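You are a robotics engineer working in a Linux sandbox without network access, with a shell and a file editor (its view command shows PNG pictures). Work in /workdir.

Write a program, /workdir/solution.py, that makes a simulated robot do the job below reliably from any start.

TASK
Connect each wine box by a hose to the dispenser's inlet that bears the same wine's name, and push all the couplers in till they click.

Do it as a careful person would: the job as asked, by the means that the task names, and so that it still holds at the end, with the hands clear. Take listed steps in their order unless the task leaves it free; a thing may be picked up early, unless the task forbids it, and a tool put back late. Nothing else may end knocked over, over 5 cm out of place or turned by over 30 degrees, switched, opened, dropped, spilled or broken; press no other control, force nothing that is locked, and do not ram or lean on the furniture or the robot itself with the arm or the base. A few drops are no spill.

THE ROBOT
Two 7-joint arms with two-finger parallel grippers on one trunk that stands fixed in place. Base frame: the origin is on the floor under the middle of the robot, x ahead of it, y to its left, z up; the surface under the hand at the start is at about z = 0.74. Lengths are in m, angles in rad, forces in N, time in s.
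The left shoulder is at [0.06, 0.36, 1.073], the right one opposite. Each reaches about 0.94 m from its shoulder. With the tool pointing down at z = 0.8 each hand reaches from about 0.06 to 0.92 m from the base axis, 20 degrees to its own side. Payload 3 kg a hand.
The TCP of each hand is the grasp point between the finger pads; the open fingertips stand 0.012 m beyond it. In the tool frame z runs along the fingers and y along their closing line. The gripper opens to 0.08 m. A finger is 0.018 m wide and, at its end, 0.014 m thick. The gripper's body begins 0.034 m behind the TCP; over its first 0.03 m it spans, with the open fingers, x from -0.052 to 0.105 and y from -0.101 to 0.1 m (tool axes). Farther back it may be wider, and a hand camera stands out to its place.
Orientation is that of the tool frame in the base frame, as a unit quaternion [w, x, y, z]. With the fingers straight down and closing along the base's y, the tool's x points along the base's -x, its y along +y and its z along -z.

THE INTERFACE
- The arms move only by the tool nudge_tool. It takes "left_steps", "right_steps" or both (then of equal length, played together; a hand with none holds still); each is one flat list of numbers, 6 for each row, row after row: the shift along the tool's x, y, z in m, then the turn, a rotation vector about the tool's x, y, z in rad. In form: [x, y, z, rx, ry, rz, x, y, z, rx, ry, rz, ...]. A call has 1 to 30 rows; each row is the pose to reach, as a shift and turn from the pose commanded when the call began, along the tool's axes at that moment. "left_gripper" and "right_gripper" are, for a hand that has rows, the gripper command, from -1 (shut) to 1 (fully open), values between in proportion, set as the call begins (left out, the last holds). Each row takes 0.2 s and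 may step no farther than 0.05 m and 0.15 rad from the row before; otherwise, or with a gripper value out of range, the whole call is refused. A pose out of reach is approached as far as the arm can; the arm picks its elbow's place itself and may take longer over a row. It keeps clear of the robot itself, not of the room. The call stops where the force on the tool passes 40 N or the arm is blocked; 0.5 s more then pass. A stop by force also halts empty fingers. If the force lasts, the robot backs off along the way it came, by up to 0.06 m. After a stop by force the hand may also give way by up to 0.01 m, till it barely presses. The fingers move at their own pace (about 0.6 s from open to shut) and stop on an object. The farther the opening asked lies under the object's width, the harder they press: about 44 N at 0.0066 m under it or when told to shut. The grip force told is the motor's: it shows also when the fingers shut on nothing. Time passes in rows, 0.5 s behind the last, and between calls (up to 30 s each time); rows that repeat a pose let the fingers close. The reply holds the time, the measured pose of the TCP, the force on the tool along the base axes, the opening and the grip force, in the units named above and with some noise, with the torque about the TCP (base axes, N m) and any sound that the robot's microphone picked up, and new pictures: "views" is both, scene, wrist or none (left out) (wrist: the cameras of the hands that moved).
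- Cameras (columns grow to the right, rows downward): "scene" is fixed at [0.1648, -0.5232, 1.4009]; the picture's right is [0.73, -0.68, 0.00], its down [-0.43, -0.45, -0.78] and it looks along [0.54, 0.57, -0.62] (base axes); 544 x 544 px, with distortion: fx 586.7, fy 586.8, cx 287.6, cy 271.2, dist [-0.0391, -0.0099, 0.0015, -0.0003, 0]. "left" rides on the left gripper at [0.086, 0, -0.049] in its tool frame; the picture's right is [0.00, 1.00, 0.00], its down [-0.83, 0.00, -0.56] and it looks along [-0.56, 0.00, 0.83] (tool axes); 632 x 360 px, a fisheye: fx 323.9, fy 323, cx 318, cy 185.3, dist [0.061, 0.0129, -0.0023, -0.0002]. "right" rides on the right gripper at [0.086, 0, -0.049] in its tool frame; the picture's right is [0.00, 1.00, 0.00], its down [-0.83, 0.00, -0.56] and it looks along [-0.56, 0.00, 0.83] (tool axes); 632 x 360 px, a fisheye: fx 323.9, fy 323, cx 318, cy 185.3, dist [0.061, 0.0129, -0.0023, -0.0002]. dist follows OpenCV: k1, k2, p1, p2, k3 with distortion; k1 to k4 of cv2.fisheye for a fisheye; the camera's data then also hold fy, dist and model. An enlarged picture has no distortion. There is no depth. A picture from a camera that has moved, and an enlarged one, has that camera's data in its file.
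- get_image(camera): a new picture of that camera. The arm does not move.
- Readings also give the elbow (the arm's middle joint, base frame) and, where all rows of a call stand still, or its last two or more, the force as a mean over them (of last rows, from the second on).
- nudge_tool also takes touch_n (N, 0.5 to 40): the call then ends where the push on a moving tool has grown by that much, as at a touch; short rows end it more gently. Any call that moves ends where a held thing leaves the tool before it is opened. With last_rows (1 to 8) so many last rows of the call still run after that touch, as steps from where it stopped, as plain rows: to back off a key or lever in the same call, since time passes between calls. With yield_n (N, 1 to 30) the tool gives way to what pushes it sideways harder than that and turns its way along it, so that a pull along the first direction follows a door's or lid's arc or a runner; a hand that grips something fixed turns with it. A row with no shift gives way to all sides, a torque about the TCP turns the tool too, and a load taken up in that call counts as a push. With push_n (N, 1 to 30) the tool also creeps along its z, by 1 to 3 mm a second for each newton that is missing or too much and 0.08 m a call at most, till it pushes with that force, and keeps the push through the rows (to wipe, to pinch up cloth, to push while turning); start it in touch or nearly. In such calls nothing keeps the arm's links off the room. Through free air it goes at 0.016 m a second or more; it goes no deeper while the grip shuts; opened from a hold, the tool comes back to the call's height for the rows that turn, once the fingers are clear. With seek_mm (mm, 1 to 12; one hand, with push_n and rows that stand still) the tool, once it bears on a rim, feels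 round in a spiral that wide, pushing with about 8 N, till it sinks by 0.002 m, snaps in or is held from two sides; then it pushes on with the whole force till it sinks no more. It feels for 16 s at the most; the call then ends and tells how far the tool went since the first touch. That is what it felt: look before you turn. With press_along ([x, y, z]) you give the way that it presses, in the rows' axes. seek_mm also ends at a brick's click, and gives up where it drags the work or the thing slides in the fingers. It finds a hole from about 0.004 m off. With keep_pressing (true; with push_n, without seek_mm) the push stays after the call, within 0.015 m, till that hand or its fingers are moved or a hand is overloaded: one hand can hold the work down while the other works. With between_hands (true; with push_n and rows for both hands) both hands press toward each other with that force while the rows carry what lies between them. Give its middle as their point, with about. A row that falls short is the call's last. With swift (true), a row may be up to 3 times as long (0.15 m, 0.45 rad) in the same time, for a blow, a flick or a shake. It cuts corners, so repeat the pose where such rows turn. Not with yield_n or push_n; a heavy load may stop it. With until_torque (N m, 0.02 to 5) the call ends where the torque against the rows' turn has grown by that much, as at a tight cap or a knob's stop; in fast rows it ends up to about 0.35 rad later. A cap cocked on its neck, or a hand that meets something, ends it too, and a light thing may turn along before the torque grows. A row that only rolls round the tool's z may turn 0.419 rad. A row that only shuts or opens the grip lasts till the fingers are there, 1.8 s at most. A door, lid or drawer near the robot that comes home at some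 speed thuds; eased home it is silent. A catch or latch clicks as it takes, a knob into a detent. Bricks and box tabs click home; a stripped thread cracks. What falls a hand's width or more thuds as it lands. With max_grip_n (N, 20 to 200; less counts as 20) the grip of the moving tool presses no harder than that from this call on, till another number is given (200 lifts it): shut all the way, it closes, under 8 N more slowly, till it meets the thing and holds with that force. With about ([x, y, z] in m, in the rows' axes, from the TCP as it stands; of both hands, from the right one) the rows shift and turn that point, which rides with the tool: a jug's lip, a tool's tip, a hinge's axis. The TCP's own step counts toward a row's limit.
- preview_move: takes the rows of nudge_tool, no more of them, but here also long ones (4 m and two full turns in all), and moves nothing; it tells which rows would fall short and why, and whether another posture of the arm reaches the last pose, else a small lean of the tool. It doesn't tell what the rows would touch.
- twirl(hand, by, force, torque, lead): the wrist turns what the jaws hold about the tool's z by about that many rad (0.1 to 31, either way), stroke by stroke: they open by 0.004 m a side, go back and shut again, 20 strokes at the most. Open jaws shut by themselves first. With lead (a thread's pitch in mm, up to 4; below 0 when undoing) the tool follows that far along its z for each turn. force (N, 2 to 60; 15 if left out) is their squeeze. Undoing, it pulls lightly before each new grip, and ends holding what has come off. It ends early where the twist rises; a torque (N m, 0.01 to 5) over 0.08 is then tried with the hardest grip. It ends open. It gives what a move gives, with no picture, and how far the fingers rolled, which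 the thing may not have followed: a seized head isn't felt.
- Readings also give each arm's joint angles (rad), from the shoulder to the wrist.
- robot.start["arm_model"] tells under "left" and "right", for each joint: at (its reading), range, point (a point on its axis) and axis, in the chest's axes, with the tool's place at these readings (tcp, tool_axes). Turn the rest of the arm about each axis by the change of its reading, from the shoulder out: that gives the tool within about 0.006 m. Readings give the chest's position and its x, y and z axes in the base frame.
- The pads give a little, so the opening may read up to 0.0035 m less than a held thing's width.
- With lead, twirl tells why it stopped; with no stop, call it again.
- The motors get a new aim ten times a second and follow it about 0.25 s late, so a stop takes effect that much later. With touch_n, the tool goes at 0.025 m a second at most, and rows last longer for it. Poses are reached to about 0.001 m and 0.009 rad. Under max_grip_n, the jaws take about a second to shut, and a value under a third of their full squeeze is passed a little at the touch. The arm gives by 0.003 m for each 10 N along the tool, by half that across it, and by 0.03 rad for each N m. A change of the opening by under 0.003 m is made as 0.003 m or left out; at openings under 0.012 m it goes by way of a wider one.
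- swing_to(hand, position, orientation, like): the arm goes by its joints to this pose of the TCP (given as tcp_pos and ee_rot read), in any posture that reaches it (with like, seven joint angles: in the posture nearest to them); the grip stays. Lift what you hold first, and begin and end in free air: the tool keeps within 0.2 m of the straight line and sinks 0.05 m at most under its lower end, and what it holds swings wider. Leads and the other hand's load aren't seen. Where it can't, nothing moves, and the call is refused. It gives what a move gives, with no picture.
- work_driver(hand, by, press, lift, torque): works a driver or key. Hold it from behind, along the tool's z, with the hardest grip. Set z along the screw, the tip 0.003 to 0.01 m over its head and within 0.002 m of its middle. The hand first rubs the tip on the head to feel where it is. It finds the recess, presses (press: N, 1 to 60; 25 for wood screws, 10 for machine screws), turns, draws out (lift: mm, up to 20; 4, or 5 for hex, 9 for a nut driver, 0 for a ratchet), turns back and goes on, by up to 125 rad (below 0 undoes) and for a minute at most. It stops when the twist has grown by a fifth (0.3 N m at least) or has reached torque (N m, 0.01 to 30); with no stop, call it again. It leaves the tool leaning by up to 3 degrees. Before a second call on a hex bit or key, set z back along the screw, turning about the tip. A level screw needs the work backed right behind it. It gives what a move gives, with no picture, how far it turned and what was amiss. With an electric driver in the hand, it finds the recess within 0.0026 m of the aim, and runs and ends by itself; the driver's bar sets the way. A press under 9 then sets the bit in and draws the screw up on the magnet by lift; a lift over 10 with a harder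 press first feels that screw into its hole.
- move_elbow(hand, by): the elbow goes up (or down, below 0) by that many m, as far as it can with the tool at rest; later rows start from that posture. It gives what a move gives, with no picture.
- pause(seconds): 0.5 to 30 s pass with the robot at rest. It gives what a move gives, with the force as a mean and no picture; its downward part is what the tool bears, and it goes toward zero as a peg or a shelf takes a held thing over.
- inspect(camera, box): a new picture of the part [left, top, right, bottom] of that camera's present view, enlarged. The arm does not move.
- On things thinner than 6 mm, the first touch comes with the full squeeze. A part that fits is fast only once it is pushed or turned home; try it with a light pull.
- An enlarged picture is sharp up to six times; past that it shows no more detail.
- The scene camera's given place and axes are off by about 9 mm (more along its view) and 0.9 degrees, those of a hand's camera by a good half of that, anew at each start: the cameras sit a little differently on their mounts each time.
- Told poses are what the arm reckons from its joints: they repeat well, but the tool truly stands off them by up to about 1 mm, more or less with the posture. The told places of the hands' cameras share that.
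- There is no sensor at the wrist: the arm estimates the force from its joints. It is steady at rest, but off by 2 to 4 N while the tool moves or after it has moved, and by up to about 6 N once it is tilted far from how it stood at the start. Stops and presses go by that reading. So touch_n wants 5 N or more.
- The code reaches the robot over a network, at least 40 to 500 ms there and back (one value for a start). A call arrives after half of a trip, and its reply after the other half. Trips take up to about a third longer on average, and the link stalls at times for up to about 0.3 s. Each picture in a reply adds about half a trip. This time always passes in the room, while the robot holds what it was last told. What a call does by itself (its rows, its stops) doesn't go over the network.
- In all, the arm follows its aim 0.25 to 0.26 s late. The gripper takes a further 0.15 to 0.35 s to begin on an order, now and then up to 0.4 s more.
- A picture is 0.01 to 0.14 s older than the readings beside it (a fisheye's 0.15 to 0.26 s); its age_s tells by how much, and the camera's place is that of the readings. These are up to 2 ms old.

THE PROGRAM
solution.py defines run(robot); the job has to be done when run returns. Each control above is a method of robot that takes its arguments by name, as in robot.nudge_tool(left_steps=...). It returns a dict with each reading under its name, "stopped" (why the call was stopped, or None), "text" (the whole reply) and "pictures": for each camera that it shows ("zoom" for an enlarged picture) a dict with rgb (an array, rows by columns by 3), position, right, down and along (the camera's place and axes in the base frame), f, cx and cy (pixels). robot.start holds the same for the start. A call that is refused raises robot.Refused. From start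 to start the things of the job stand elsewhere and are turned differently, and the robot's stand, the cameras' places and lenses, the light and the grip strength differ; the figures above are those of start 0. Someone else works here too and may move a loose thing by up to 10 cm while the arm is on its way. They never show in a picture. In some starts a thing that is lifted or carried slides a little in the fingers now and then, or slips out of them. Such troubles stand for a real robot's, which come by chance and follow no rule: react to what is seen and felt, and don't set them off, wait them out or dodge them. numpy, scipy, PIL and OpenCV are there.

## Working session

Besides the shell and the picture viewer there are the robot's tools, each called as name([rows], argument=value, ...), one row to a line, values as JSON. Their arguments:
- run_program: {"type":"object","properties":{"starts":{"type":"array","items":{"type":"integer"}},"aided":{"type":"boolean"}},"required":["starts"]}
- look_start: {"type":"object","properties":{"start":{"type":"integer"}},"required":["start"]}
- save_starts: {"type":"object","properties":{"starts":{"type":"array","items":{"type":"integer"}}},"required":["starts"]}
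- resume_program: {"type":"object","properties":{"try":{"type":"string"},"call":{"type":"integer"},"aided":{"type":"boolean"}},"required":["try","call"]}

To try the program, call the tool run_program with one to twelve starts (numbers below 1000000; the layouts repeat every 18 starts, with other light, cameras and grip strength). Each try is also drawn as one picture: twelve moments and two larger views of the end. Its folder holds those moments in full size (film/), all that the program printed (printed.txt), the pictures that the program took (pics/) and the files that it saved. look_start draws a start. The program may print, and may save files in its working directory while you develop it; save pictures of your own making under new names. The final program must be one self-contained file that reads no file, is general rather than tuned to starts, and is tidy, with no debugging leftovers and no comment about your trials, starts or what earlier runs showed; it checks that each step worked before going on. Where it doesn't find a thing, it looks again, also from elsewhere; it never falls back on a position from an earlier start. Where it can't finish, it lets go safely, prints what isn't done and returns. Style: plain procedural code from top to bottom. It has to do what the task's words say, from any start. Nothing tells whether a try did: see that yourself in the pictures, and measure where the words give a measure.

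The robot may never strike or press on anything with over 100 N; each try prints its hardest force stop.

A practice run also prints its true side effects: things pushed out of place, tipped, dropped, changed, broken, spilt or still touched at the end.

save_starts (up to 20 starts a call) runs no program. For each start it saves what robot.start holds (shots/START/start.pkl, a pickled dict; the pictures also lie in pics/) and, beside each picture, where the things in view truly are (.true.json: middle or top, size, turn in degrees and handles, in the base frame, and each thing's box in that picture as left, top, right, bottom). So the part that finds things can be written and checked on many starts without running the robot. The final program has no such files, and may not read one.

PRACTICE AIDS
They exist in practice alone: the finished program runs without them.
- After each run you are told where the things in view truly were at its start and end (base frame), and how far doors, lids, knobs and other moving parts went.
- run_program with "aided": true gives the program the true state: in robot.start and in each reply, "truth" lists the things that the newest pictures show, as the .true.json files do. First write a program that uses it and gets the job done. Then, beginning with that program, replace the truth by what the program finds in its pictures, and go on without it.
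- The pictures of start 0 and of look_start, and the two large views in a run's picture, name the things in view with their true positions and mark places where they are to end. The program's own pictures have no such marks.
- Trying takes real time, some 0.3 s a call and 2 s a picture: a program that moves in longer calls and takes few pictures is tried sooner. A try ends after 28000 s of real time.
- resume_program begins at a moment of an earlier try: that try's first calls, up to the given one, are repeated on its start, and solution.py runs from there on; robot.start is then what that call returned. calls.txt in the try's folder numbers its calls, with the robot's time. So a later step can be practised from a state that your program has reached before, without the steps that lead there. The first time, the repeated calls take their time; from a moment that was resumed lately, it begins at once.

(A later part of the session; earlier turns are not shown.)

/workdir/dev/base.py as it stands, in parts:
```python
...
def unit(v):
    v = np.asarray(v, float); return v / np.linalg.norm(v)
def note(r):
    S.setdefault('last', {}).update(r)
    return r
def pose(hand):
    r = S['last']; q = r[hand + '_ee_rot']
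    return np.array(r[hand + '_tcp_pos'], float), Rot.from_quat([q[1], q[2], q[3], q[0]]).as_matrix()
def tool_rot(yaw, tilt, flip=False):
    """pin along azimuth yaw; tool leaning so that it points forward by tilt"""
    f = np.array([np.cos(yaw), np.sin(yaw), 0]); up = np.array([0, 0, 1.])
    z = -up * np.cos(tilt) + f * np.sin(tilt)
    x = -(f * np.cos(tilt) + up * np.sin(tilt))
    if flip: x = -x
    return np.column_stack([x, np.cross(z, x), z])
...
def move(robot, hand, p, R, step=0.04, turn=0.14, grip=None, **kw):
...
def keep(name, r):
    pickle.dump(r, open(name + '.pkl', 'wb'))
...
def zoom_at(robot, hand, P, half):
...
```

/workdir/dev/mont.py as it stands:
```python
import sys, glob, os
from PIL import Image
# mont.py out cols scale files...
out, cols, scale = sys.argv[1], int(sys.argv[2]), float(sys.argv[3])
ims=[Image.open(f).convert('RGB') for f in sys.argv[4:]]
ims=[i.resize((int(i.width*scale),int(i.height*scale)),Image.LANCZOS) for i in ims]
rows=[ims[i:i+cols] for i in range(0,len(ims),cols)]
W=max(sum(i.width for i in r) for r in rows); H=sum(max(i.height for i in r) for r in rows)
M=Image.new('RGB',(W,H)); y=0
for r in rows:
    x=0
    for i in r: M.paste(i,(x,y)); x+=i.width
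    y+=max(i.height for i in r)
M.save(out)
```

View /workdir/v/a.png

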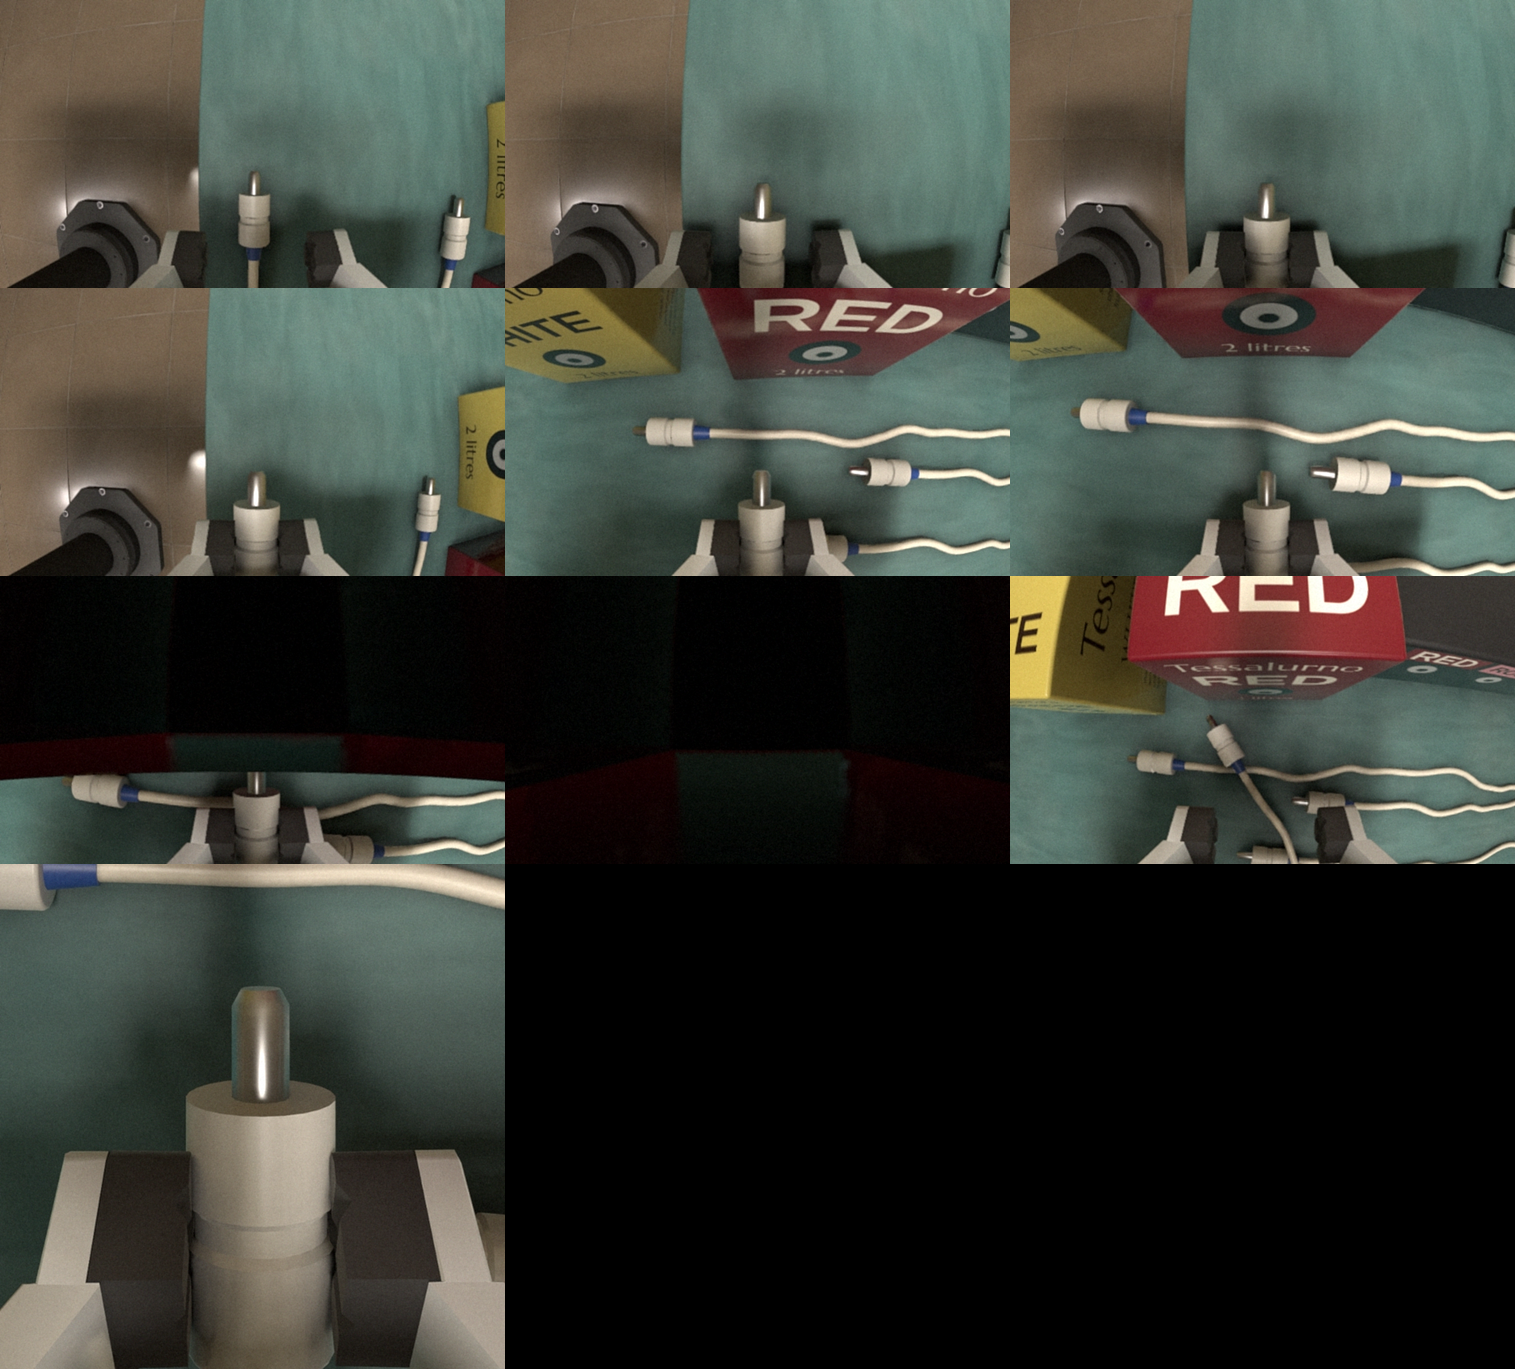

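View /workdir/v/b.png

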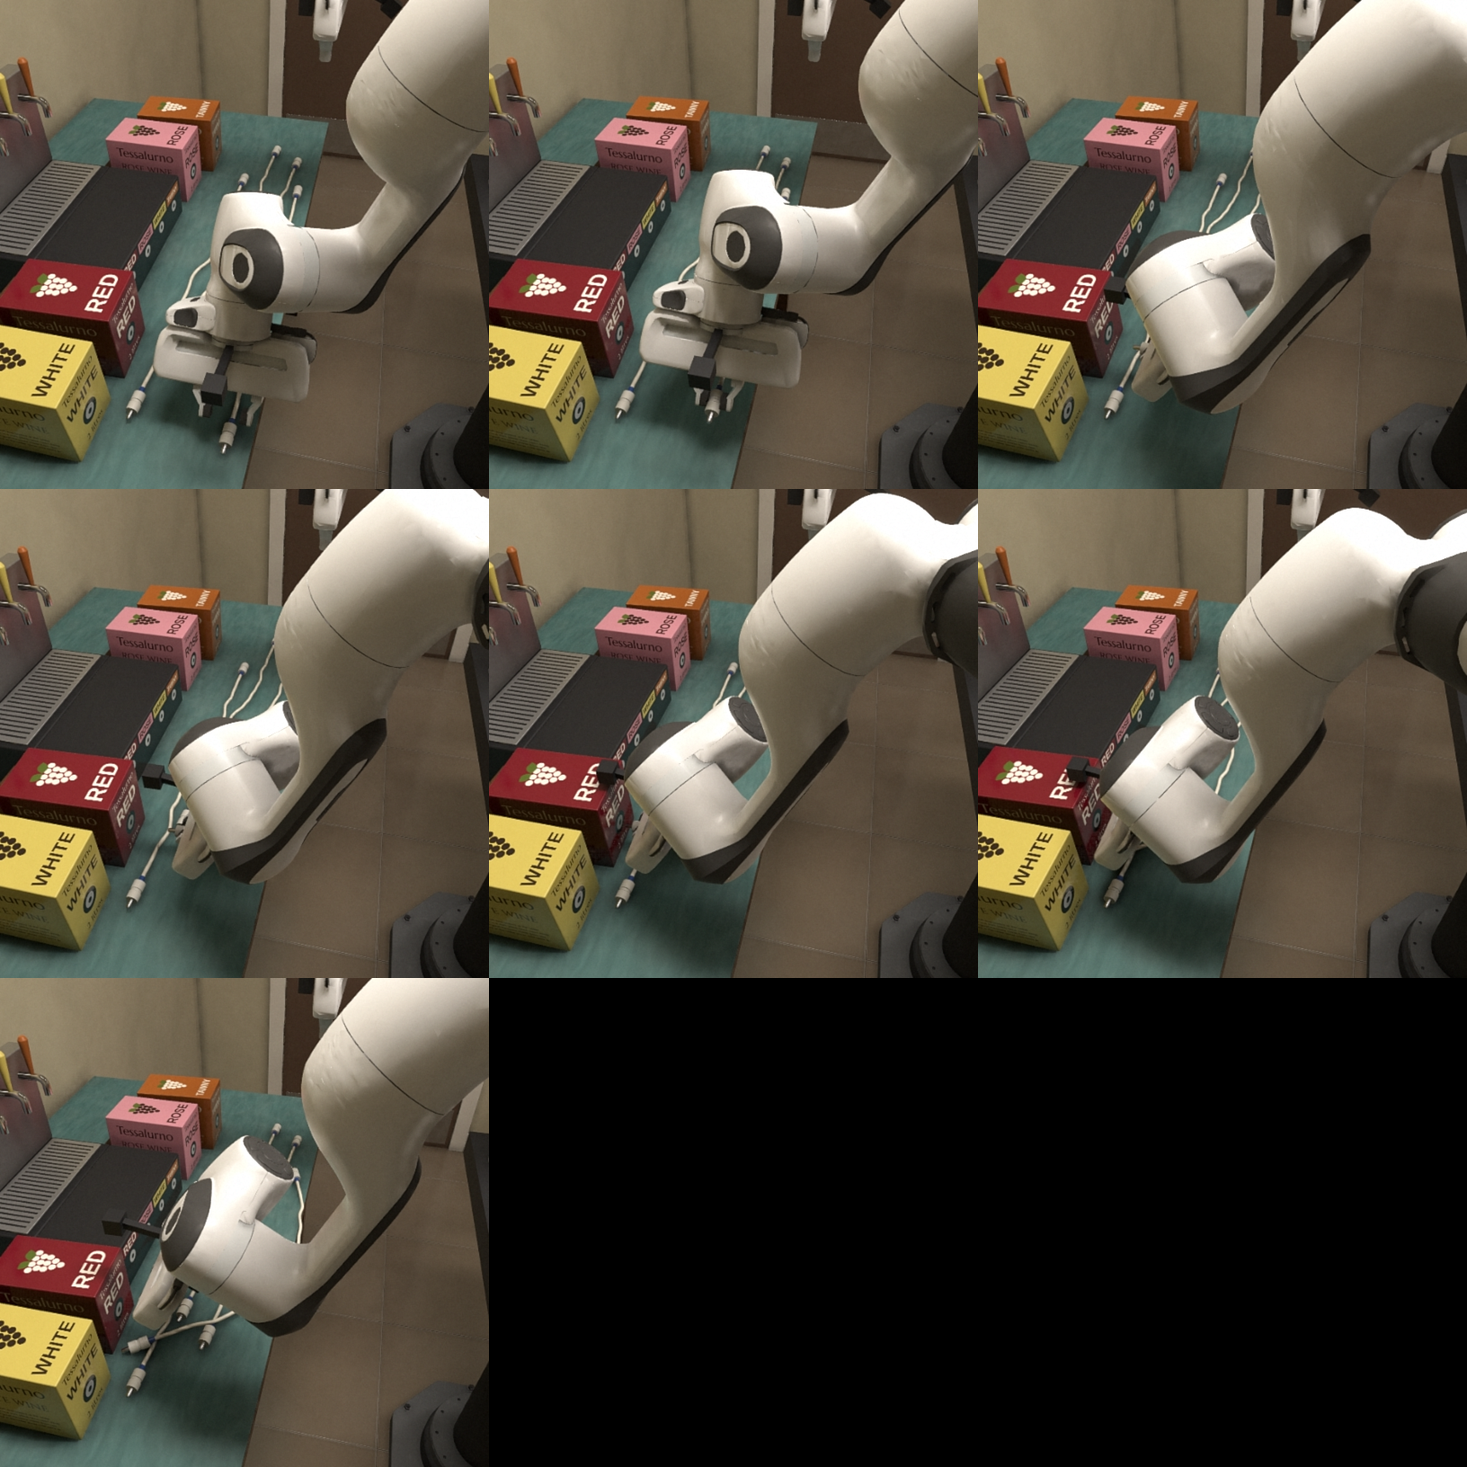

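```bash
cd /workdir; cut -c1-130 runs/004_start14/printed.txt | sed -n 33,40p
cat > dev/e3.py <<'EOF'
def sounds(r):
    return [l for l in r['text'].split('\n') if not l.startswith(('left_','right_','chest','clock', 'left joints', 'right joints'))]
def run(robot):
    note(robot.start)
    T = np.radians(35)
    c = np.array([0.565, 0.378, 0.749]); yaw = np.radians(90)
    f = np.array([np.cos(yaw), np.sin(yaw), 0])
    R = tool_rot(yaw, T, True)
    g = c - 0.0045 * f + [0, 0, 0.0075]
    move(robot, 'left', [0.55, 0.3, 1.0], tool_rot(yaw, T, True), grip=0.0)
    r = move(robot, 'left', g + [0, 0, 0.05], R)
    r = move(robot, 'left', g, R, step=0.01)
    r = note(robot.nudge_tool(left_steps=[0]*6, left_gripper=-1))
    r = move(robot, 'left', g + [0, 0, 0.08], R)
    r = move(robot, 'left', [0.64, 0.3, 0.84], tool_rot(0, 0.2, True))
    r = move(robot, 'left', [0.66, 0.3, 0.82], tool_rot(0, T, True))
    box = {'centre': [0.831, 0.273, 0.807], 'yaw': -87.0}
    yaw = np.radians(box['yaw'] + 90); f = np.array([np.cos(yaw), np.sin(yaw), 0])
    s = np.array(box['centre']) - 0.085 * f; s[2] = 0.785
    R = tool_rot(yaw, T, True)
    # observer
    look = unit(s - [0.02,0,0] - np.array([0.70, -0.02, 0.84]))
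    Rr = tool_rot(np.radians(75), np.radians(35))
    r = move(robot, 'right', [0.68, 0.06, 0.86], Rr)
    r = move(robot, 'left', s - f * 0.036 + [0, 0, 0.0075], R, step=0.02)
    r = move(robot, 'left', s - f * 0.036 + [0, 0, 0.0075], R, step=0.02)
    robot.get_image(camera='right')
    keep('z0', zoom_at(robot, 'right', s, 45))
    r = move(robot, 'left', s - f * 0.028 + [0, 0, 0.0075], R, step=0.002)
    keep('z1', zoom_at(robot, 'right', s, 45))
    r = move(robot, 'left', s - f * 0.018 + [0, 0, 0.0075], R, step=0.002)
    keep('z2', zoom_at(robot, 'right', s, 45))
    r = move(robot, 'left', s + f * 0.04 + [0, 0, 0.0075], R, step=0.003, touch_n=12); print(sounds(r))
    keep('z3', zoom_at(robot, 'right', pose('left')[0] + 0.02*f, 45))
    r = note(robot.nudge_tool(left_steps=[0]*6*10, push_n=28, press_along=list(R.T @ f))); print(r['text'])
    keep('z4', zoom_at(robot, 'right', pose('left')[0] + 0.02*f, 45))
    r = note(robot.nudge_tool(left_steps=[0]*6, left_gripper=0)); print(sounds(r))
    r = move(robot, 'left', pose('left')[0] - f * 0.03 + [0, 0, 0.08], R)
    r = move(robot, 'left', [0.6, 0.3, 0.92], R, views='both')
    robot.get_image(camera='right')
EOF
cat dev/base.py dev/e3.py > solution.py
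```

```text
left to [0.7142 0.2669 0.7925] err [-0.0006 -0.0005 -0.0007] 0.3 stop None F [1.6, -0.5, -1.7] gap 0.0164 q [0.126, 0.745, -0.11, 
[] [0.06, 0.23, 0.15]
left to [0.7162 0.267  0.7925] err [-0.0014 -0.0002  0.0004] 0.2 stop None F [-4.6, 0.0, -1.9] gap 0.0164 q [0.15, 0.745, -0.141, 
[] [-0.05, 0.29, 0.07]
left to [0.7182 0.2671 0.7925] err [-0.0012  0.      0.0007] 0.3 stop None F [-6.9, 0.7, 0.4] gap 0.0164 q [0.155, 0.75, -0.148, 1
[] [-0.02, 0.19, 0.09]
left to [0.7202 0.2672 0.7925] err [-0.001  -0.0004 -0.0003] 0.3 stop None F [-10.3, 1.4, 1.5] gap 0.0164 q [0.143, 0.759, -0.134,
[] [-0.14, 0.23, 0.07]
```

run_program(starts=[14], aided=true)

```text
start 14: the program ran to its end; ended at 38 s after 24 calls; force stops 0; side effects: none; picture: runs/005_start14/film.png
truly, at the start (base frame, m): wine hose middle [0.563, 0.082, 0.744]; hose coupler middle [0.565, 0.378, 0.749], turned 0.0 degrees; hose coupler middle [0.561, -0.215, 0.749], turned 0.0 degrees; wine hose middle [0.605, -0.036, 0.744]; hose coupler middle [0.63, 0.259, 0.749], turned -5.0 degrees; hose coupler middle [0.581, -0.332, 0.749], turned -5.0 degrees; wine hose middle [0.66, -0.08, 0.744]; hose coupler middle [0.681, 0.216, 0.749], turned -4.0 degrees; hose coupler middle [0.64, -0.376, 0.749], turned -4.0 degrees; wine hose middle [0.699, 0.061, 0.744]; hose coupler middle [0.708, 0.358, 0.749], turned -2.0 degrees; hose coupler middle [0.69, -0.235, 0.749], turned -2.0 degrees
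truly, at the end (base frame, m): wine hose middle [0.579, 0.099, 0.748]; hose coupler middle [0.758, 0.297, 0.75], turned -78.0 degrees; hose coupler middle [0.563, -0.175, 0.749], turned 17.0 degrees; wine hose middle [0.605, -0.036, 0.744]; hose coupler middle [0.631, 0.259, 0.749], turned -5.0 degrees; hose coupler middle [0.581, -0.332, 0.749], turned -5.0 degrees; wine hose middle [0.66, -0.08, 0.744]; hose coupler middle [0.681, 0.216, 0.749], turned -4.0 degrees; hose coupler middle [0.64, -0.376, 0.749], turned -4.0 degrees; wine hose middle [0.699, 0.061, 0.744]; hose coupler middle [0.708, 0.358, 0.749], turned -2.0 degrees; hose coupler middle [0.69, -0.235, 0.749], turned -2.0 degrees; white wine box middle [0.833, 0.405, 0.807], turned -89.0 degrees; red wine box middle [0.874, 0.276, 0.807], turned -88.0 degrees; rose wine box middle [0.875, -0.185, 0.807], turned -91.0 degrees; tawny wine box middle [0.858, -0.308, 0.807], turned -86.0 degrees
0.511, -1.817]
right to [0.68 0.06 0.86] err [-0.0005 -0.0001  0.0003] 0.1 stop None F [-3.8, -0.2, 3.1] gap 0.0799 q [0.127, 0.819, 0.515, 1.695, 0.316, 0.307, -1.173]
left to [0.7102 0.2667 0.7925] err [-0.0002 -0.0002  0.0009] 0.1 stop None F [1.0, -0.2, -0.9] gap 0.0164 q [0.599, 0.84, -0.63, 1.983, -0.939, -0.325, -1.806]
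left to [0.7102 0.2667 0.7925] err [ 0.     -0.0003 -0.0002] 0.4 stop None F [1.0, -0.4, -1.2] gap 0.0164 q [0.606, 0.843, -0.634, 1.983, -0.93, -0.321, -1.801]
left to [0.7182 0.2671 0.7925] err [-0.0029 -0.0008 -0.0004] 0.2 stop None F [-8.0, -0.6, -0.8] gap 0.0164 q [0.562, 0.838, -0.592, 1.957, -0.96, -0.298, -1.805]
left to [0.7281 0.2676 0.7925] err [0.0003 0.0003 0.0002] 0.2 stop None F [-5.8, -1.5, 0.2] gap 0.0164 q [0.483, 0.831, -0.518, 1.906, -0.995, -0.253, -1.812]
left to [0.7861 0.2706 0.7925] err [-0.0274 -0.0017 -0.0002] 0.3 stop stopped in row 13 (left hand): the force on the tool changed by as much as was asked; the commanded pose now lies on the row's line, as far along as the tool got F [2.2, 0.1, -1.0] gap 0.0164 q [0.29, 0.834, -0.307, 1.792, -1.026, -0.129, -1.883]
["stopped in row 13 (left hand): the force on the tool changed by as much as was asked; the commanded pose now lies on the row's line, as far along as the tool got"]
clock: 32.4
left_tcp_pos: [0.7593, 0.2707, 0.7916]
left_ee_rot: [-0.007, 0.954, 0.025, 0.298]
left_ft_force: [-25.5, 1.6, 2.4]
left_mean force: [-25.41, 1.28, 2.41]
left_wrist_torque: [-0.15, 0.49, 0.23]
left_finger_gap: 0.0164
left_grasp_force: 45.0
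left_joint angles: [0.269, 0.836, -0.288, 1.787, -1.031, -0.124, -1.89]
left_elbow: [0.343, 0.3061, 1.2259]
right_tcp_pos: [0.6797, 0.06, 0.8607]
right_ee_rot: [0.238, -0.58, 0.757, 0.183]
right_ft_force: [-3.2, -0.6, 2.0]
right_mean force: [-3.23, -0.63, 2.1]
right_wrist_torque: [-0.16, -0.16, -0.33]
right_finger_gap: 0.0799
right_grasp_force: 0.1
right_joint angles: [0.126, 0.82, 0.517, 1.693, 0.316, 0.305, -1.173]
right_elbow: [0.3332, -0.2841, 1.236]
left joints allow a turn about the tool's z of: [1.92, -6.109]
chest position: [-0.0006, -0.0001, 1.073]
chest axes: [[1.0, 0.0, 0.0007], [0.0, 1.0, 0.0], [-0.0007, 0.0, 1.0]]
[]
left to [0.7291 0.2688 0.8706] err [ 0.0085 -0.0002  0.0023] 0.6 stop None F [1.8, -0.1, -0.7] gap 0.0403 q [0.202, 0.585, -0.187, 1.963, -1.049, -0.028, -1.948]
left to [0.6  0.3  0.92] err [ 0.0014  0.0002 -0.0008] 0.3 stop None F [1.4, -0.8, -1.7] gap 0.0403 q [1.021, 0.396, -1.11, 2.419, -1.223, -0.307, -1.733]
```

```bash
cd /workdir/runs/005_start14/pics; python3 ../../../dev/mont.py /workdir/v/a.png 3 0.7 *zoom.png $(ls *right.png | tail -n +2) $(ls *left.png | tail -n +2)
```

```text
(no output)
```

View /workdir/v/a.png

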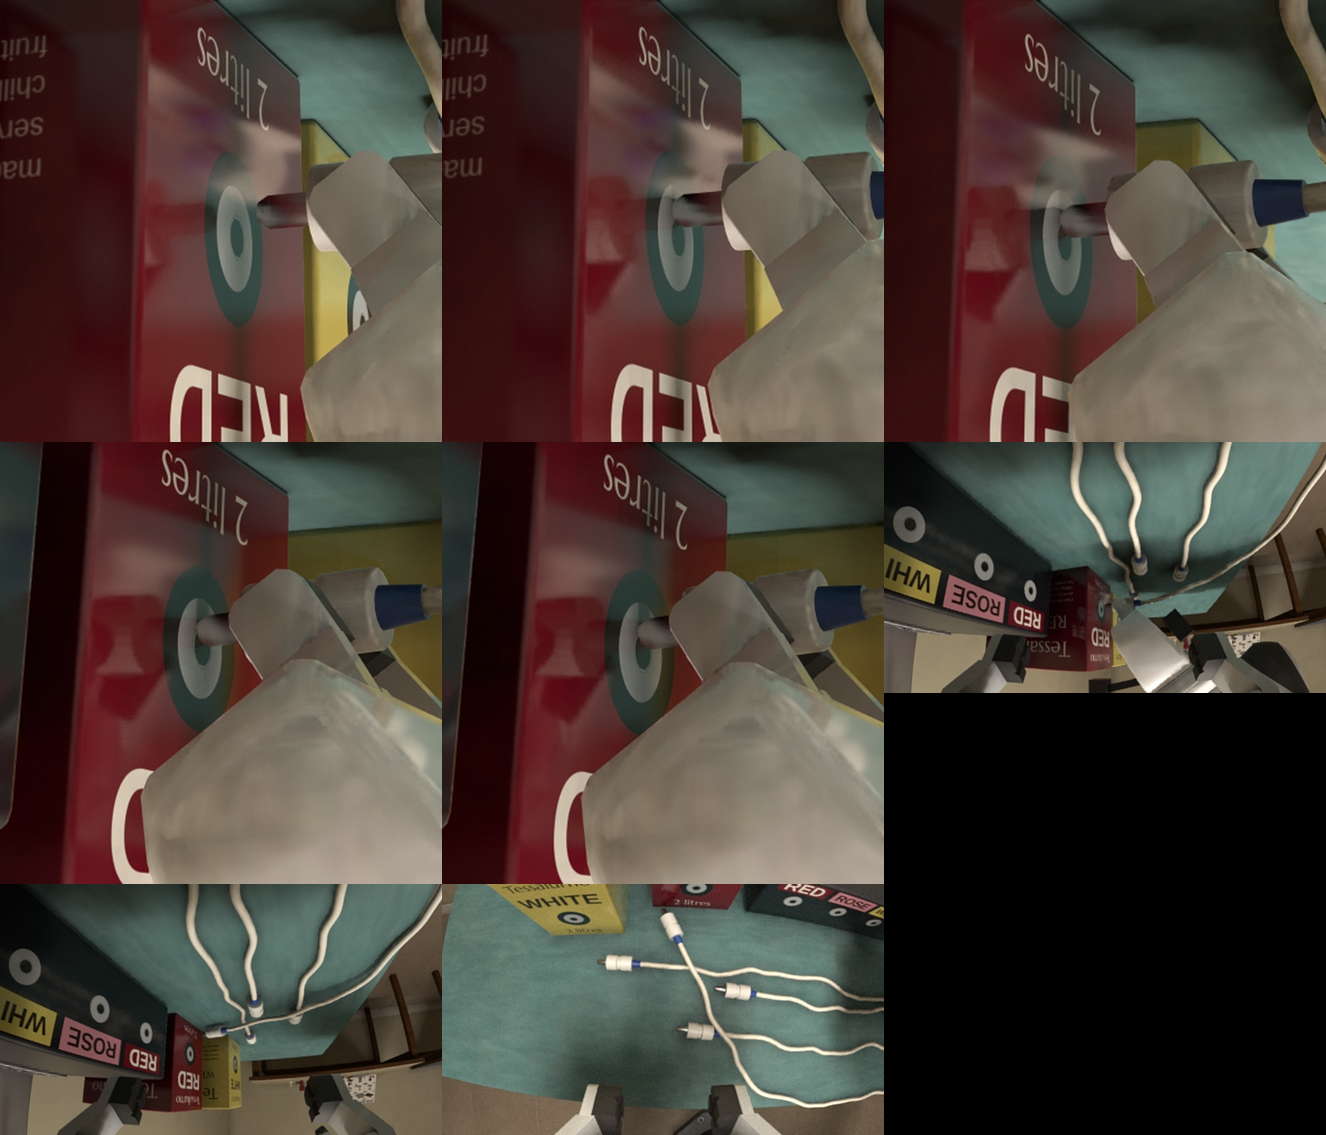

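```bash
cd /workdir; cat > dev/e4.py <<'EOF'
def sounds(r):
    return [l for l in r['text'].split('\n') if not l.startswith(('left_','right_','chest','clock', 'left joints', 'right joints'))]
def run(robot):
    note(robot.start)
    T = np.radians(35)
    box = [t for t in robot.start['truth'] if t['name'] == 'tawny wine box'][0]
    yaw = np.radians(box['yaw'] + 90); f = np.array([np.cos(yaw), np.sin(yaw), 0])
    s = np.array(box['centre']) - 0.085 * f; s[2] = 0.795
    move(robot, 'right', [0.6, -0.3, 1.0], tool_rot(-1.5, 0.3, True), grip=-1)
    R = tool_rot(yaw, T, True)
    move(robot, 'right', s - 0.06 * f + [0, 0, 0.05], R)
    move(robot, 'right', s - 0.03 * f, R)
    r = move(robot, 'right', s + 0.07 * f, R, step=0.005, touch_n=20)
    print(sounds(r))
    move(robot, 'right', pose('right')[0] - 0.05 * f, R)
    move(robot, 'right', [0.55, -0.3, 1.0], R, views='both')
EOF
cat dev/base.py dev/e4.py > solution.py
```

```text
(no output)
```

run_program(starts=[3,12], aided=true)

```text
start 3: the program ran to its end; ended at 14 s after 6 calls; force stops 0; side effects: none; picture: runs/006_start3/film.png
truly, at the start (base frame, m): wine hose middle [0.586, -0.004, 0.745]; hose coupler middle [0.602, 0.291, 0.749], turned -8.0 degrees; hose coupler middle [0.596, -0.299, 0.749], turned 2.0 degrees; wine hose middle [0.582, 0.071, 0.746]; hose coupler middle [0.575, 0.365, 0.749], turned -3.0 degrees; hose coupler middle [0.648, -0.216, 0.749], turned 20.0 degrees; wine hose middle [0.668, 0.04, 0.744]; hose coupler middle [0.675, 0.337, 0.749], turned -1.0 degrees; hose coupler middle [0.666, -0.257, 0.749], turned 2.0 degrees; wine hose middle [0.701, 0.111, 0.744]; hose coupler middle [0.694, 0.408, 0.749], turned 1.0 degrees; hose coupler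 middle [0.708, -0.185, 0.749], turned 1.0 degrees; tawny wine box middle [0.817, -0.323, 0.807], turned -98.0 degrees; rose wine box middle [0.87, -0.175, 0.807], turned -90.0 degrees
truly, at the end (base frame, m): wine hose middle [0.586, -0.004, 0.745]; hose coupler middle [0.602, 0.291, 0.749], turned -8.0 degrees; hose coupler middle [0.596, -0.299, 0.749], turned 2.0 degrees; wine hose middle [0.582, 0.071, 0.746]; hose coupler middle [0.575, 0.365, 0.749], turned -3.0 degrees; hose coupler middle [0.648, -0.216, 0.749], turned 20.0 degrees; wine hose middle [0.668, 0.04, 0.744]; hose coupler middle [0.675, 0.337, 0.749], turned -1.0 degrees; hose coupler middle [0.666, -0.257, 0.749], turned 2.0 degrees; wine hose middle [0.701, 0.111, 0.744]; hose coupler middle [0.694, 0.408, 0.749], turned 1.0 degrees; hose coupler middle [0.708, -0.185, 0.749], turned 1.0 degrees; tawny wine box middle [0.824, -0.323, 0.807], turned -98.0 degrees; rose wine box middle [0.87, -0.175, 0.807], turned -90.0 degrees
right to [ 0.6 -0.3  1. ] err [ 0.0004 -0.0001  0.0001] 0.2 stop None F [0.2, 0.3, -0.7] gap 0.0 q [0.058, 0.091, 0.134, 2.15, -0.38, 0.97, -1.225]
right to [ 0.6734 -0.3028  0.845 ] err [-0.0005  0.0006 -0.0007] 0.2 stop None F [-2.1, 1.0, 1.1] gap 0.0 q [0.068, 0.525, -0.096, 2.023, -1.855, 0.031, -1.155]
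right to [ 0.7031 -0.307   0.795 ] err [ 0.0003 -0.0008  0.0014] 0.2 stop None F [-1.8, 1.4, 1.0] gap 0.0 q [0.024, 0.698, -0.056, 1.855, -1.927, 0.044, -1.091]
right to [ 0.8021 -0.3209  0.795 ] err [-0.0797  0.0105  0.0005] 0.2 stop stopped in row 6 (right hand): the force on the tool changed by as much as was asked; the commanded pose now lies on the row's line, as far along as the tool got F [-2.1, 0.7, 0.7] gap 0.0 q [0.052, 0.737, -0.101, 1.805, -1.789, 0.012, -1.215]
["stopped in row 6 (right hand): the force on the tool changed by as much as was asked; the commanded pose now lies on the row's line, as far along as the tool got"]
right to [ 0.6729 -0.3034  0.7955] err [0.0001 0.0002 0.0001] 0.6 stop None F [-3.1, 1.1, 0.7] gap 0.0 q [-0.009, 0.637, 0.009, 1.946, -2.11, 0.106, -0.922]
right to [ 0.55 -0.3   1.  ] err [ 0.0007 -0.0016  0.0004] 0.3 stop None F [-2.1, 0.5, 1.1] gap 0.0 q [0.164, -0.169, -0.159, 2.641, -1.016, 0.12, -2.025]

start 12: the program ran to its end; ended at 12 s after 6 calls; force stops 1, the hardest at 62 N; side effects: none; picture: runs/006_start12/film.png
truly, at the start (base frame, m): wine hose middle [0.598, -0.015, 0.744]; hose coupler middle [0.584, 0.281, 0.749], turned 3.0 degrees; hose coupler middle [0.613, -0.311, 0.749], turned 3.0 degrees; wine hose middle [0.625, 0.144, 0.744]; hose coupler middle [0.605, 0.44, 0.749], turned 4.0 degrees; hose coupler middle [0.644, -0.152, 0.749], turned 4.0 degrees; wine hose middle [0.654, 0.066, 0.744]; hose coupler middle [0.644, 0.362, 0.749], turned 2.0 degrees; hose coupler middle [0.665, -0.23, 0.749], turned 2.0 degrees; wine hose middle [0.717, 0.107, 0.744]; hose coupler middle [0.699, 0.403, 0.749], turned 3.0 degrees; hose coupler middle [0.735, -0.189, 0.749], turned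 3.0 degrees; rose wine box middle [0.872, -0.173, 0.807], turned -85.0 degrees; tawny wine box middle [0.848, -0.337, 0.807], turned -125.0 degrees
truly, at the end (base frame, m): wine hose middle [0.598, -0.015, 0.744]; hose coupler middle [0.584, 0.281, 0.749], turned 3.0 degrees; hose coupler middle [0.613, -0.311, 0.749], turned 3.0 degrees; wine hose middle [0.625, 0.144, 0.744]; hose coupler middle [0.605, 0.44, 0.749], turned 4.0 degrees; hose coupler middle [0.644, -0.152, 0.749], turned 4.0 degrees; wine hose middle [0.654, 0.066, 0.744]; hose coupler middle [0.644, 0.362, 0.749], turned 2.0 degrees; hose coupler middle [0.665, -0.23, 0.749], turned 2.0 degrees; wine hose middle [0.717, 0.107, 0.744]; hose coupler middle [0.699, 0.403, 0.749], turned 3.0 degrees; hose coupler middle [0.735, -0.189, 0.749], turned 3.0 degrees; tawny wine box middle [0.848, -0.337, 0.807], turned -125.0 degrees; rose wine box middle [0.872, -0.173, 0.807], turned -85.0 degrees
right to [ 0.6 -0.3  1. ] err [0.001 0.001 0.   ] 0.3 stop None F [0.2, -1.4, 0.6] gap 0.0 q [0.136, 0.094, 0.054, 2.143, -0.363, 0.974, -1.236]
right to [ 0.7292 -0.2538  0.845 ] err [-0.0002 -0.0007 -0.0002] 0.2 stop None F [-0.8, -3.8, -1.6] gap 0.0 q [0.23, 0.611, -0.066, 1.892, -1.143, 0.422, -1.332]
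right to [ 0.7538 -0.271   0.795 ] err [-0.0131  0.0081  0.0267] 0.3 stop stopped in row 2 (right hand): the force on the tool passed its limit at 62 N (the readings are from after the stop); the commanded pose is now the measured one F [-0.3, -4.1, -1.0] gap 0.0 q [0.222, 0.684, -0.08, 1.833, -1.159, 0.396, -1.316]
right to [ 0.8357 -0.3284  0.795 ] err [-0.0898  0.0641  0.0242] 3.0 stop stopped in row 4 (right hand): the force on the tool changed by as much as was asked; the commanded pose now lies on the row's line, as far along as the tool got F [-1.3, -3.7, -2.0] gap 0.0 q [0.222, 0.7, -0.101, 1.819, -1.21, 0.342, -1.306]
['stops so far: 1, the hardest at 62 N', "stopped in row 4 (right hand): the force on the tool changed by as much as was asked; the commanded pose now lies on the row's line, as far along as the tool got"]
right to [ 0.7049 -0.2356  0.8192] err [-0.     -0.0008  0.0001] 0.2 stop None F [-0.5, -2.7, -0.4] gap 0.0 q [0.291, 0.627, -0.094, 1.93, -1.211, 0.415, -1.206]
right to [ 0.55 -0.3   1.  ] err [ 0.0009  0.0009 -0.0006] 0.2 stop None F [-0.2, -4.0, -1.4] gap 0.0 q [0.248, -0.164, -0.089, 2.559, -1.019, 0.504, -1.517]
```

```bash
cd /workdir; cat > dev/e4.py <<'EOF'
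def sounds(r):
    return [l for l in r['text'].split('\n') if not l.startswith(('left_','right_','chest','clock', 'left joints', 'right joints'))]
def run(robot):
    note(robot.start)
    T = np.radians(35)
    box = [t for t in robot.start['truth'] if t['name'] == 'tawny wine box'][0]
    yaw = np.radians(box['yaw'] + 90); f = np.array([np.cos(yaw), np.sin(yaw), 0])
    s = np.array(box['centre']) - 0.085 * f; s[2] = 0.795
    move(robot, 'right', [0.6, -0.3, 1.0], tool_rot(-1.5, 0.3, True), grip=-1)
    if box['yaw'] < -120:
        s = s + 0.035 * np.array([f[1], -f[0], 0]); yaw = 0; f = np.array([1., 0, 0])
    R = tool_rot(yaw, T, True)
    move(robot, 'right', s - 0.06 * f + [0, 0, 0.05], R)
    move(robot, 'right', s - 0.03 * f, R)
    for i in range(14):
        r = move(robot, 'right', pose('right')[0] + 0.01 * f, R, step=0.002, touch_n=30)
        if r['stopped']: print(sounds(r)); break
    move(robot, 'right', pose('right')[0] - 0.05 * f, R)
    move(robot, 'right', [0.55, -0.3, 1.0], R, views='both')
EOF
cat dev/base.py dev/e4.py > solution.py
```

```text
(no output)
```

run_program(starts=[3,12], aided=true)

```text
start 3: the program ran to its end; ended at 29 s after 13 calls; force stops 0; side effects: none; picture: runs/007_start3/film.png
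truly, at the start (base frame, m): wine hose middle [0.586, -0.004, 0.745]; hose coupler middle [0.602, 0.291, 0.749], turned -8.0 degrees; hose coupler middle [0.596, -0.299, 0.749], turned 2.0 degrees; wine hose middle [0.582, 0.071, 0.746]; hose coupler middle [0.575, 0.365, 0.749], turned -3.0 degrees; hose coupler middle [0.648, -0.216, 0.749], turned 20.0 degrees; wine hose middle [0.668, 0.04, 0.744]; hose coupler middle [0.675, 0.337, 0.749], turned -1.0 degrees; hose coupler middle [0.666, -0.257, 0.749], turned 2.0 degrees; wine hose middle [0.701, 0.111, 0.744]; hose coupler middle [0.694, 0.408, 0.749], turned 1.0 degrees; hose coupler middle [0.708, -0.185, 0.749], turned 1.0 degrees; tawny wine box middle [0.817, -0.323, 0.807], turned -98.0 degrees; rose wine box middle [0.87, -0.175, 0.807], turned -90.0 degrees
truly, at the end (base frame, m): wine hose middle [0.586, -0.004, 0.745]; hose coupler middle [0.602, 0.291, 0.749], turned -8.0 degrees; hose coupler middle [0.596, -0.299, 0.749], turned 2.0 degrees; wine hose middle [0.582, 0.071, 0.746]; hose coupler middle [0.575, 0.365, 0.749], turned -3.0 degrees; hose coupler middle [0.648, -0.216, 0.749], turned 20.0 degrees; wine hose middle [0.668, 0.04, 0.744]; hose coupler middle [0.675, 0.337, 0.749], turned -1.0 degrees; hose coupler middle [0.666, -0.257, 0.749], turned 2.0 degrees; wine hose middle [0.701, 0.111, 0.744]; hose coupler middle [0.694, 0.408, 0.749], turned 1.0 degrees; hose coupler middle [0.708, -0.185, 0.749], turned 1.0 degrees; tawny wine box middle [0.87, -0.329, 0.807], turned -98.0 degrees; rose wine box middle [0.87, -0.175, 0.807], turned -90.0 degrees
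right to [ 0.6 -0.3  1. ] err [ 0.0004 -0.0001  0.0001] 0.2 stop None F [0.2, 0.3, -0.7] gap 0.0 q [0.058, 0.091, 0.134, 2.15, -0.38, 0.97, -1.225]
right to [ 0.6734 -0.3028  0.845 ] err [-0.0005  0.0006 -0.0007] 0.2 stop None F [-2.1, 1.0, 1.1] gap 0.0 q [0.068, 0.525, -0.096, 2.023, -1.855, 0.031, -1.155]
right to [ 0.7031 -0.307   0.795 ] err [ 0.0003 -0.0008  0.0014] 0.2 stop None F [-1.8, 1.4, 1.0] gap 0.0 q [0.024, 0.698, -0.056, 1.855, -1.927, 0.044, -1.091]
right to [ 0.7133 -0.3092  0.7964] err [-0.0005 -0.0001 -0.0012] 0.2 stop None F [-2.8, 0.7, 1.1] gap 0.0 q [0.037, 0.719, -0.077, 1.827, -1.866, 0.028, -1.148]
right to [ 0.7227 -0.3107  0.7952] err [-0.0019  0.0007  0.0008] 0.3 stop None F [-9.4, 0.6, 3.6] gap 0.0 q [0.051, 0.731, -0.096, 1.812, -1.792, 0.019, -1.216]
right to [ 0.7307 -0.3114  0.796 ] err [-0.      0.0001  0.0011] 0.4 stop None F [-11.2, 0.6, 4.6] gap 0.0 q [0.056, 0.749, -0.108, 1.792, -1.707, 0.01, -1.3]
right to [ 0.7406 -0.3127  0.7971] err [0.0002 0.0003 0.0002] 0.6 stop None F [-9.7, 1.5, 2.5] gap 0.0 q [0.047, 0.771, -0.11, 1.763, -1.648, -0.012, -1.361]
right to [ 0.7507 -0.3138  0.7973] err [-0.0001  0.0008 -0.0001] 0.3 stop None F [-10.3, 1.1, 5.8] gap 0.0 q [0.037, 0.785, -0.094, 1.749, -1.55, 0.007, -1.464]
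right to [ 0.7605 -0.3144  0.7972] err [-0.0002 -0.      0.    ] 0.2 stop None F [-9.9, 1.9, 3.2] gap 0.0 q [0.01, 0.801, -0.066, 1.73, -1.477, 0.021, -1.552]
right to [ 0.7702 -0.3158  0.7972] err [-0.0004 -0.0001  0.0002] 0.7 stop None F [-10.3, 2.3, 4.7] gap 0.0 q [-0.03, 0.815, -0.014, 1.716, -1.382, 0.056, -1.679]
right to [ 0.7797 -0.3173  0.7974] err [-0.0082  0.0006 -0.0005] 0.4 stop stopped in row 6 (right hand): the force on the tool changed by as much as was asked; the commanded pose now lies on the row's line, as far along as the tool got F [-7.5, 1.7, 3.2] gap 0.0 q [-0.035, 0.82, -0.012, 1.709, -1.379, 0.045, -1.682]
["stopped in row 6 (right hand): the force on the tool changed by as much as was asked; the commanded pose now lies on the row's line, as far along as the tool got"]
right to [ 0.722  -0.3097  0.7969] err [ 0.0013 -0.0007 -0.0004] 0.4 stop None F [-2.5, 1.4, 1.1] gap 0.0 q [0.087, 0.742, -0.14, 1.792, -1.817, -0.005, -1.166]
right to [ 0.55 -0.3   1.  ] err [ 0.0006  0.0013 -0.0007] 0.3 stop None F [-3.7, 1.3, 0.2] gap 0.0 q [0.216, -0.168, -0.204, 2.634, -1.047, 0.134, -1.988]

start 12: the program ran to its end; ended at 19 s after 9 calls; force stops 1, the hardest at 46 N; side effects: none; picture: runs/007_start12/film.png
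truly, at the start (base frame, m): wine hose middle [0.598, -0.015, 0.744]; hose coupler middle [0.584, 0.281, 0.749], turned 3.0 degrees; hose coupler middle [0.613, -0.311, 0.749], turned 3.0 degrees; wine hose middle [0.625, 0.144, 0.744]; hose coupler middle [0.605, 0.44, 0.749], turned 4.0 degrees; hose coupler middle [0.644, -0.152, 0.749], turned 4.0 degrees; wine hose middle [0.654, 0.066, 0.744]; hose coupler middle [0.644, 0.362, 0.749], turned 2.0 degrees; hose coupler middle [0.665, -0.23, 0.749], turned 2.0 degrees; wine hose middle [0.717, 0.107, 0.744]; hose coupler middle [0.699, 0.403, 0.749], turned 3.0 degrees; hose coupler middle [0.735, -0.189, 0.749], turned 3.0 degrees; rose wine box middle [0.872, -0.173, 0.807], turned -85.0 degrees; tawny wine box middle [0.848, -0.337, 0.807], turned -125.0 degrees
truly, at the end (base frame, m): wine hose middle [0.598, -0.015, 0.744]; hose coupler middle [0.584, 0.281, 0.749], turned 3.0 degrees; hose coupler middle [0.613, -0.311, 0.749], turned 3.0 degrees; wine hose middle [0.625, 0.144, 0.744]; hose coupler middle [0.605, 0.44, 0.749], turned 4.0 degrees; hose coupler middle [0.644, -0.152, 0.749], turned 4.0 degrees; wine hose middle [0.654, 0.066, 0.744]; hose coupler middle [0.644, 0.362, 0.749], turned 2.0 degrees; hose coupler middle [0.665, -0.23, 0.749], turned 2.0 degrees; wine hose middle [0.717, 0.107, 0.744]; hose coupler middle [0.699, 0.403, 0.749], turned 3.0 degrees; hose coupler middle [0.735, -0.189, 0.749], turned 3.0 degrees; tawny wine box middle [0.863, -0.337, 0.807], turned -126.0 degrees; rose wine box middle [0.872, -0.173, 0.807], turned -85.0 degrees
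right to [ 0.6 -0.3  1. ] err [0.001 0.001 0.   ] 0.3 stop None F [0.2, -1.4, 0.6] gap 0.0 q [0.136, 0.094, 0.054, 2.143, -0.363, 0.974, -1.236]
right to [ 0.6983 -0.3169  0.845 ] err [0.0003 0.0008 0.0008] 0.3 stop None F [1.0, -1.2, 0.0] gap 0.0 q [0.028, 0.604, -0.115, 1.888, -1.939, -0.098, -1.22]
right to [ 0.7283 -0.3169  0.795 ] err [-0.0008 -0.002  -0.001 ] 0.2 stop None F [0.7, -1.8, -0.3] gap 0.0 q [-0.016, 0.778, -0.066, 1.728, -1.946, -0.075, -1.222]
right to [ 0.7375 -0.3189  0.794 ] err [-0.0014  0.0003  0.0008] 0.4 stop None F [-6.3, -3.1, 0.2] gap 0.0 q [0.07, 0.803, -0.173, 1.696, -1.85, -0.133, -1.26]
right to [ 0.7461 -0.3186  0.7948] err [-0.0001 -0.0002  0.001 ] 0.5 stop None F [-9.0, -1.4, 0.4] gap 0.0 q [0.119, 0.833, -0.244, 1.663, -1.766, -0.185, -1.307]
right to [ 0.756  -0.3188  0.7958] err [-0.0056  0.0002  0.0005] 0.6 stop None F [-24.0, -4.0, 4.2] gap 0.0 q [0.356, 0.935, -0.557, 1.581, -1.726, -0.36, -1.143]
right to [ 0.7604 -0.3186  0.7963] err [-0.0098  0.0017 -0.0006] 1.1 stop stopped in row 5 (right hand): the force on the tool passed its limit at 46 N (the readings are from after the stop); the commanded pose is now the measured one F [-3.7, -1.9, -2.3] gap 0.0 q [0.382, 0.951, -0.588, 1.566, -1.745, -0.38, -1.093]
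['stops so far: 1, the hardest at 46 N', 'stopped in row 5 (right hand): the force on the tool passed its limit at 46 N (the readings are from after the stop); the commanded pose is now the measured one']
right to [ 0.7006 -0.3169  0.7957] err [ 0.002  -0.0017  0.0002] 0.2 stop None F [0.3, -3.4, 0.1] gap 0.0 q [-0.124, 0.721, 0.07, 1.815, -2.124, 0.0, -1.101]
right to [ 0.55 -0.3   1.  ] err [-0.0007  0.0004 -0.0015] 0.2 stop None F [-0.9, -3.1, -0.4] gap 0.0 q [0.202, -0.161, -0.22, 2.672, -0.897, 0.023, -2.279]
```

```bash
cd /workdir; cat >> dev/base.py <<'EOF'
SIDE = {'left': 1, 'right': -1}
def hand_rot(yaw, lean, roll=0.0):
    """camera side of the hand toward azimuth yaw, fingers leaning that way by lean (degrees)"""
    return (Rot.from_euler('ZXY', [yaw, roll, -lean], degrees=True) * Rot.from_euler('x', np.pi)).as_matrix()
def angles(hand, R):
    y, r, l = (Rot.from_matrix(R) * Rot.from_euler('x', np.pi)).as_euler('ZXY', degrees=True)
    y = (y * SIDE[hand] + 70) % 360 - 70
    return np.array([y * SIDE[hand], -l, r])
def go(robot, goals, step=0.04, turn=7.0, **kw):
    start = {h: np.r_[pose(h)[0], angles(h, pose(h)[1])] for h in goals}
    goals = {h: np.r_[g, 0][:6] for h, g in goals.items()}
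    n = max(max(np.linalg.norm((goals[h] - start[h])[:3]) / step, np.abs((goals[h] - start[h])[3:]).sum() / turn) for h in goals)
    n = max(1, int(np.ceil(n)))
    for first in range(0, n, 20):
        a = {}
        for h in goals:
            p0, R0 = pose(h); rows = []
            for i in range(first + 1, min(n, first + 20) + 1):
                w = start[h] + (goals[h] - start[h]) * i / n
                rows += list(R0.T @ (w[:3] - p0)) + list(Rot.from_matrix(R0.T @ hand_rot(*w[3:])).as_rotvec())
            a[h + '_steps'] = [float(v) for v in rows]
        k = dict(kw)
        if first + 20 < n: k.pop('views', None)
        r = note(robot.nudge_tool(**a, **k))
        if r['stopped']: break
    for h in goals:
        q, Q = pose(h)
        print(h, goals[h], 'err', (1000 * (q - goals[h][:3])).round(1), np.degrees(Rot.from_matrix(Q.T @ hand_rot(*goals[h][3:])).magnitude()).round(1), 'F', r[h + '_ft_force'], 'gap', r[h+'_finger_gap'], 'q', r[h + '_joint angles'], r['stopped'] or '')
    return r
def both(x, y, z, yaw, lean):
    return {h: [x, s * y, z, s * yaw, lean] for h, s in SIDE.items()}
EOF
cat > dev/e5.py <<'EOF'
import builtins
def run(robot):
    note(robot.start)
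    out = [robot.start]
    for g in [(0.58, 0.16, 0.96, 180, -10), (0.60, 0.28, 0.90, 180, -25), (0.60, 0.30, 0.96, 120, 10), (0.56, 0.24, 0.96, 0, 55), (0.58, 0.21, 0.96, 0, 34)]:
        out.append(go(robot, both(*g), views='wrist'))
    for h in SIDE:
        for box in ([30, 0, 330, 300], [302, 0, 602, 300]):
            r = robot.inspect(camera=h, box=box); r['hand'] = h; out.append(r)
    keep('survey', out)
EOF
cat dev/base.py dev/e5.py > solution.py
```

```text
(no output)
```

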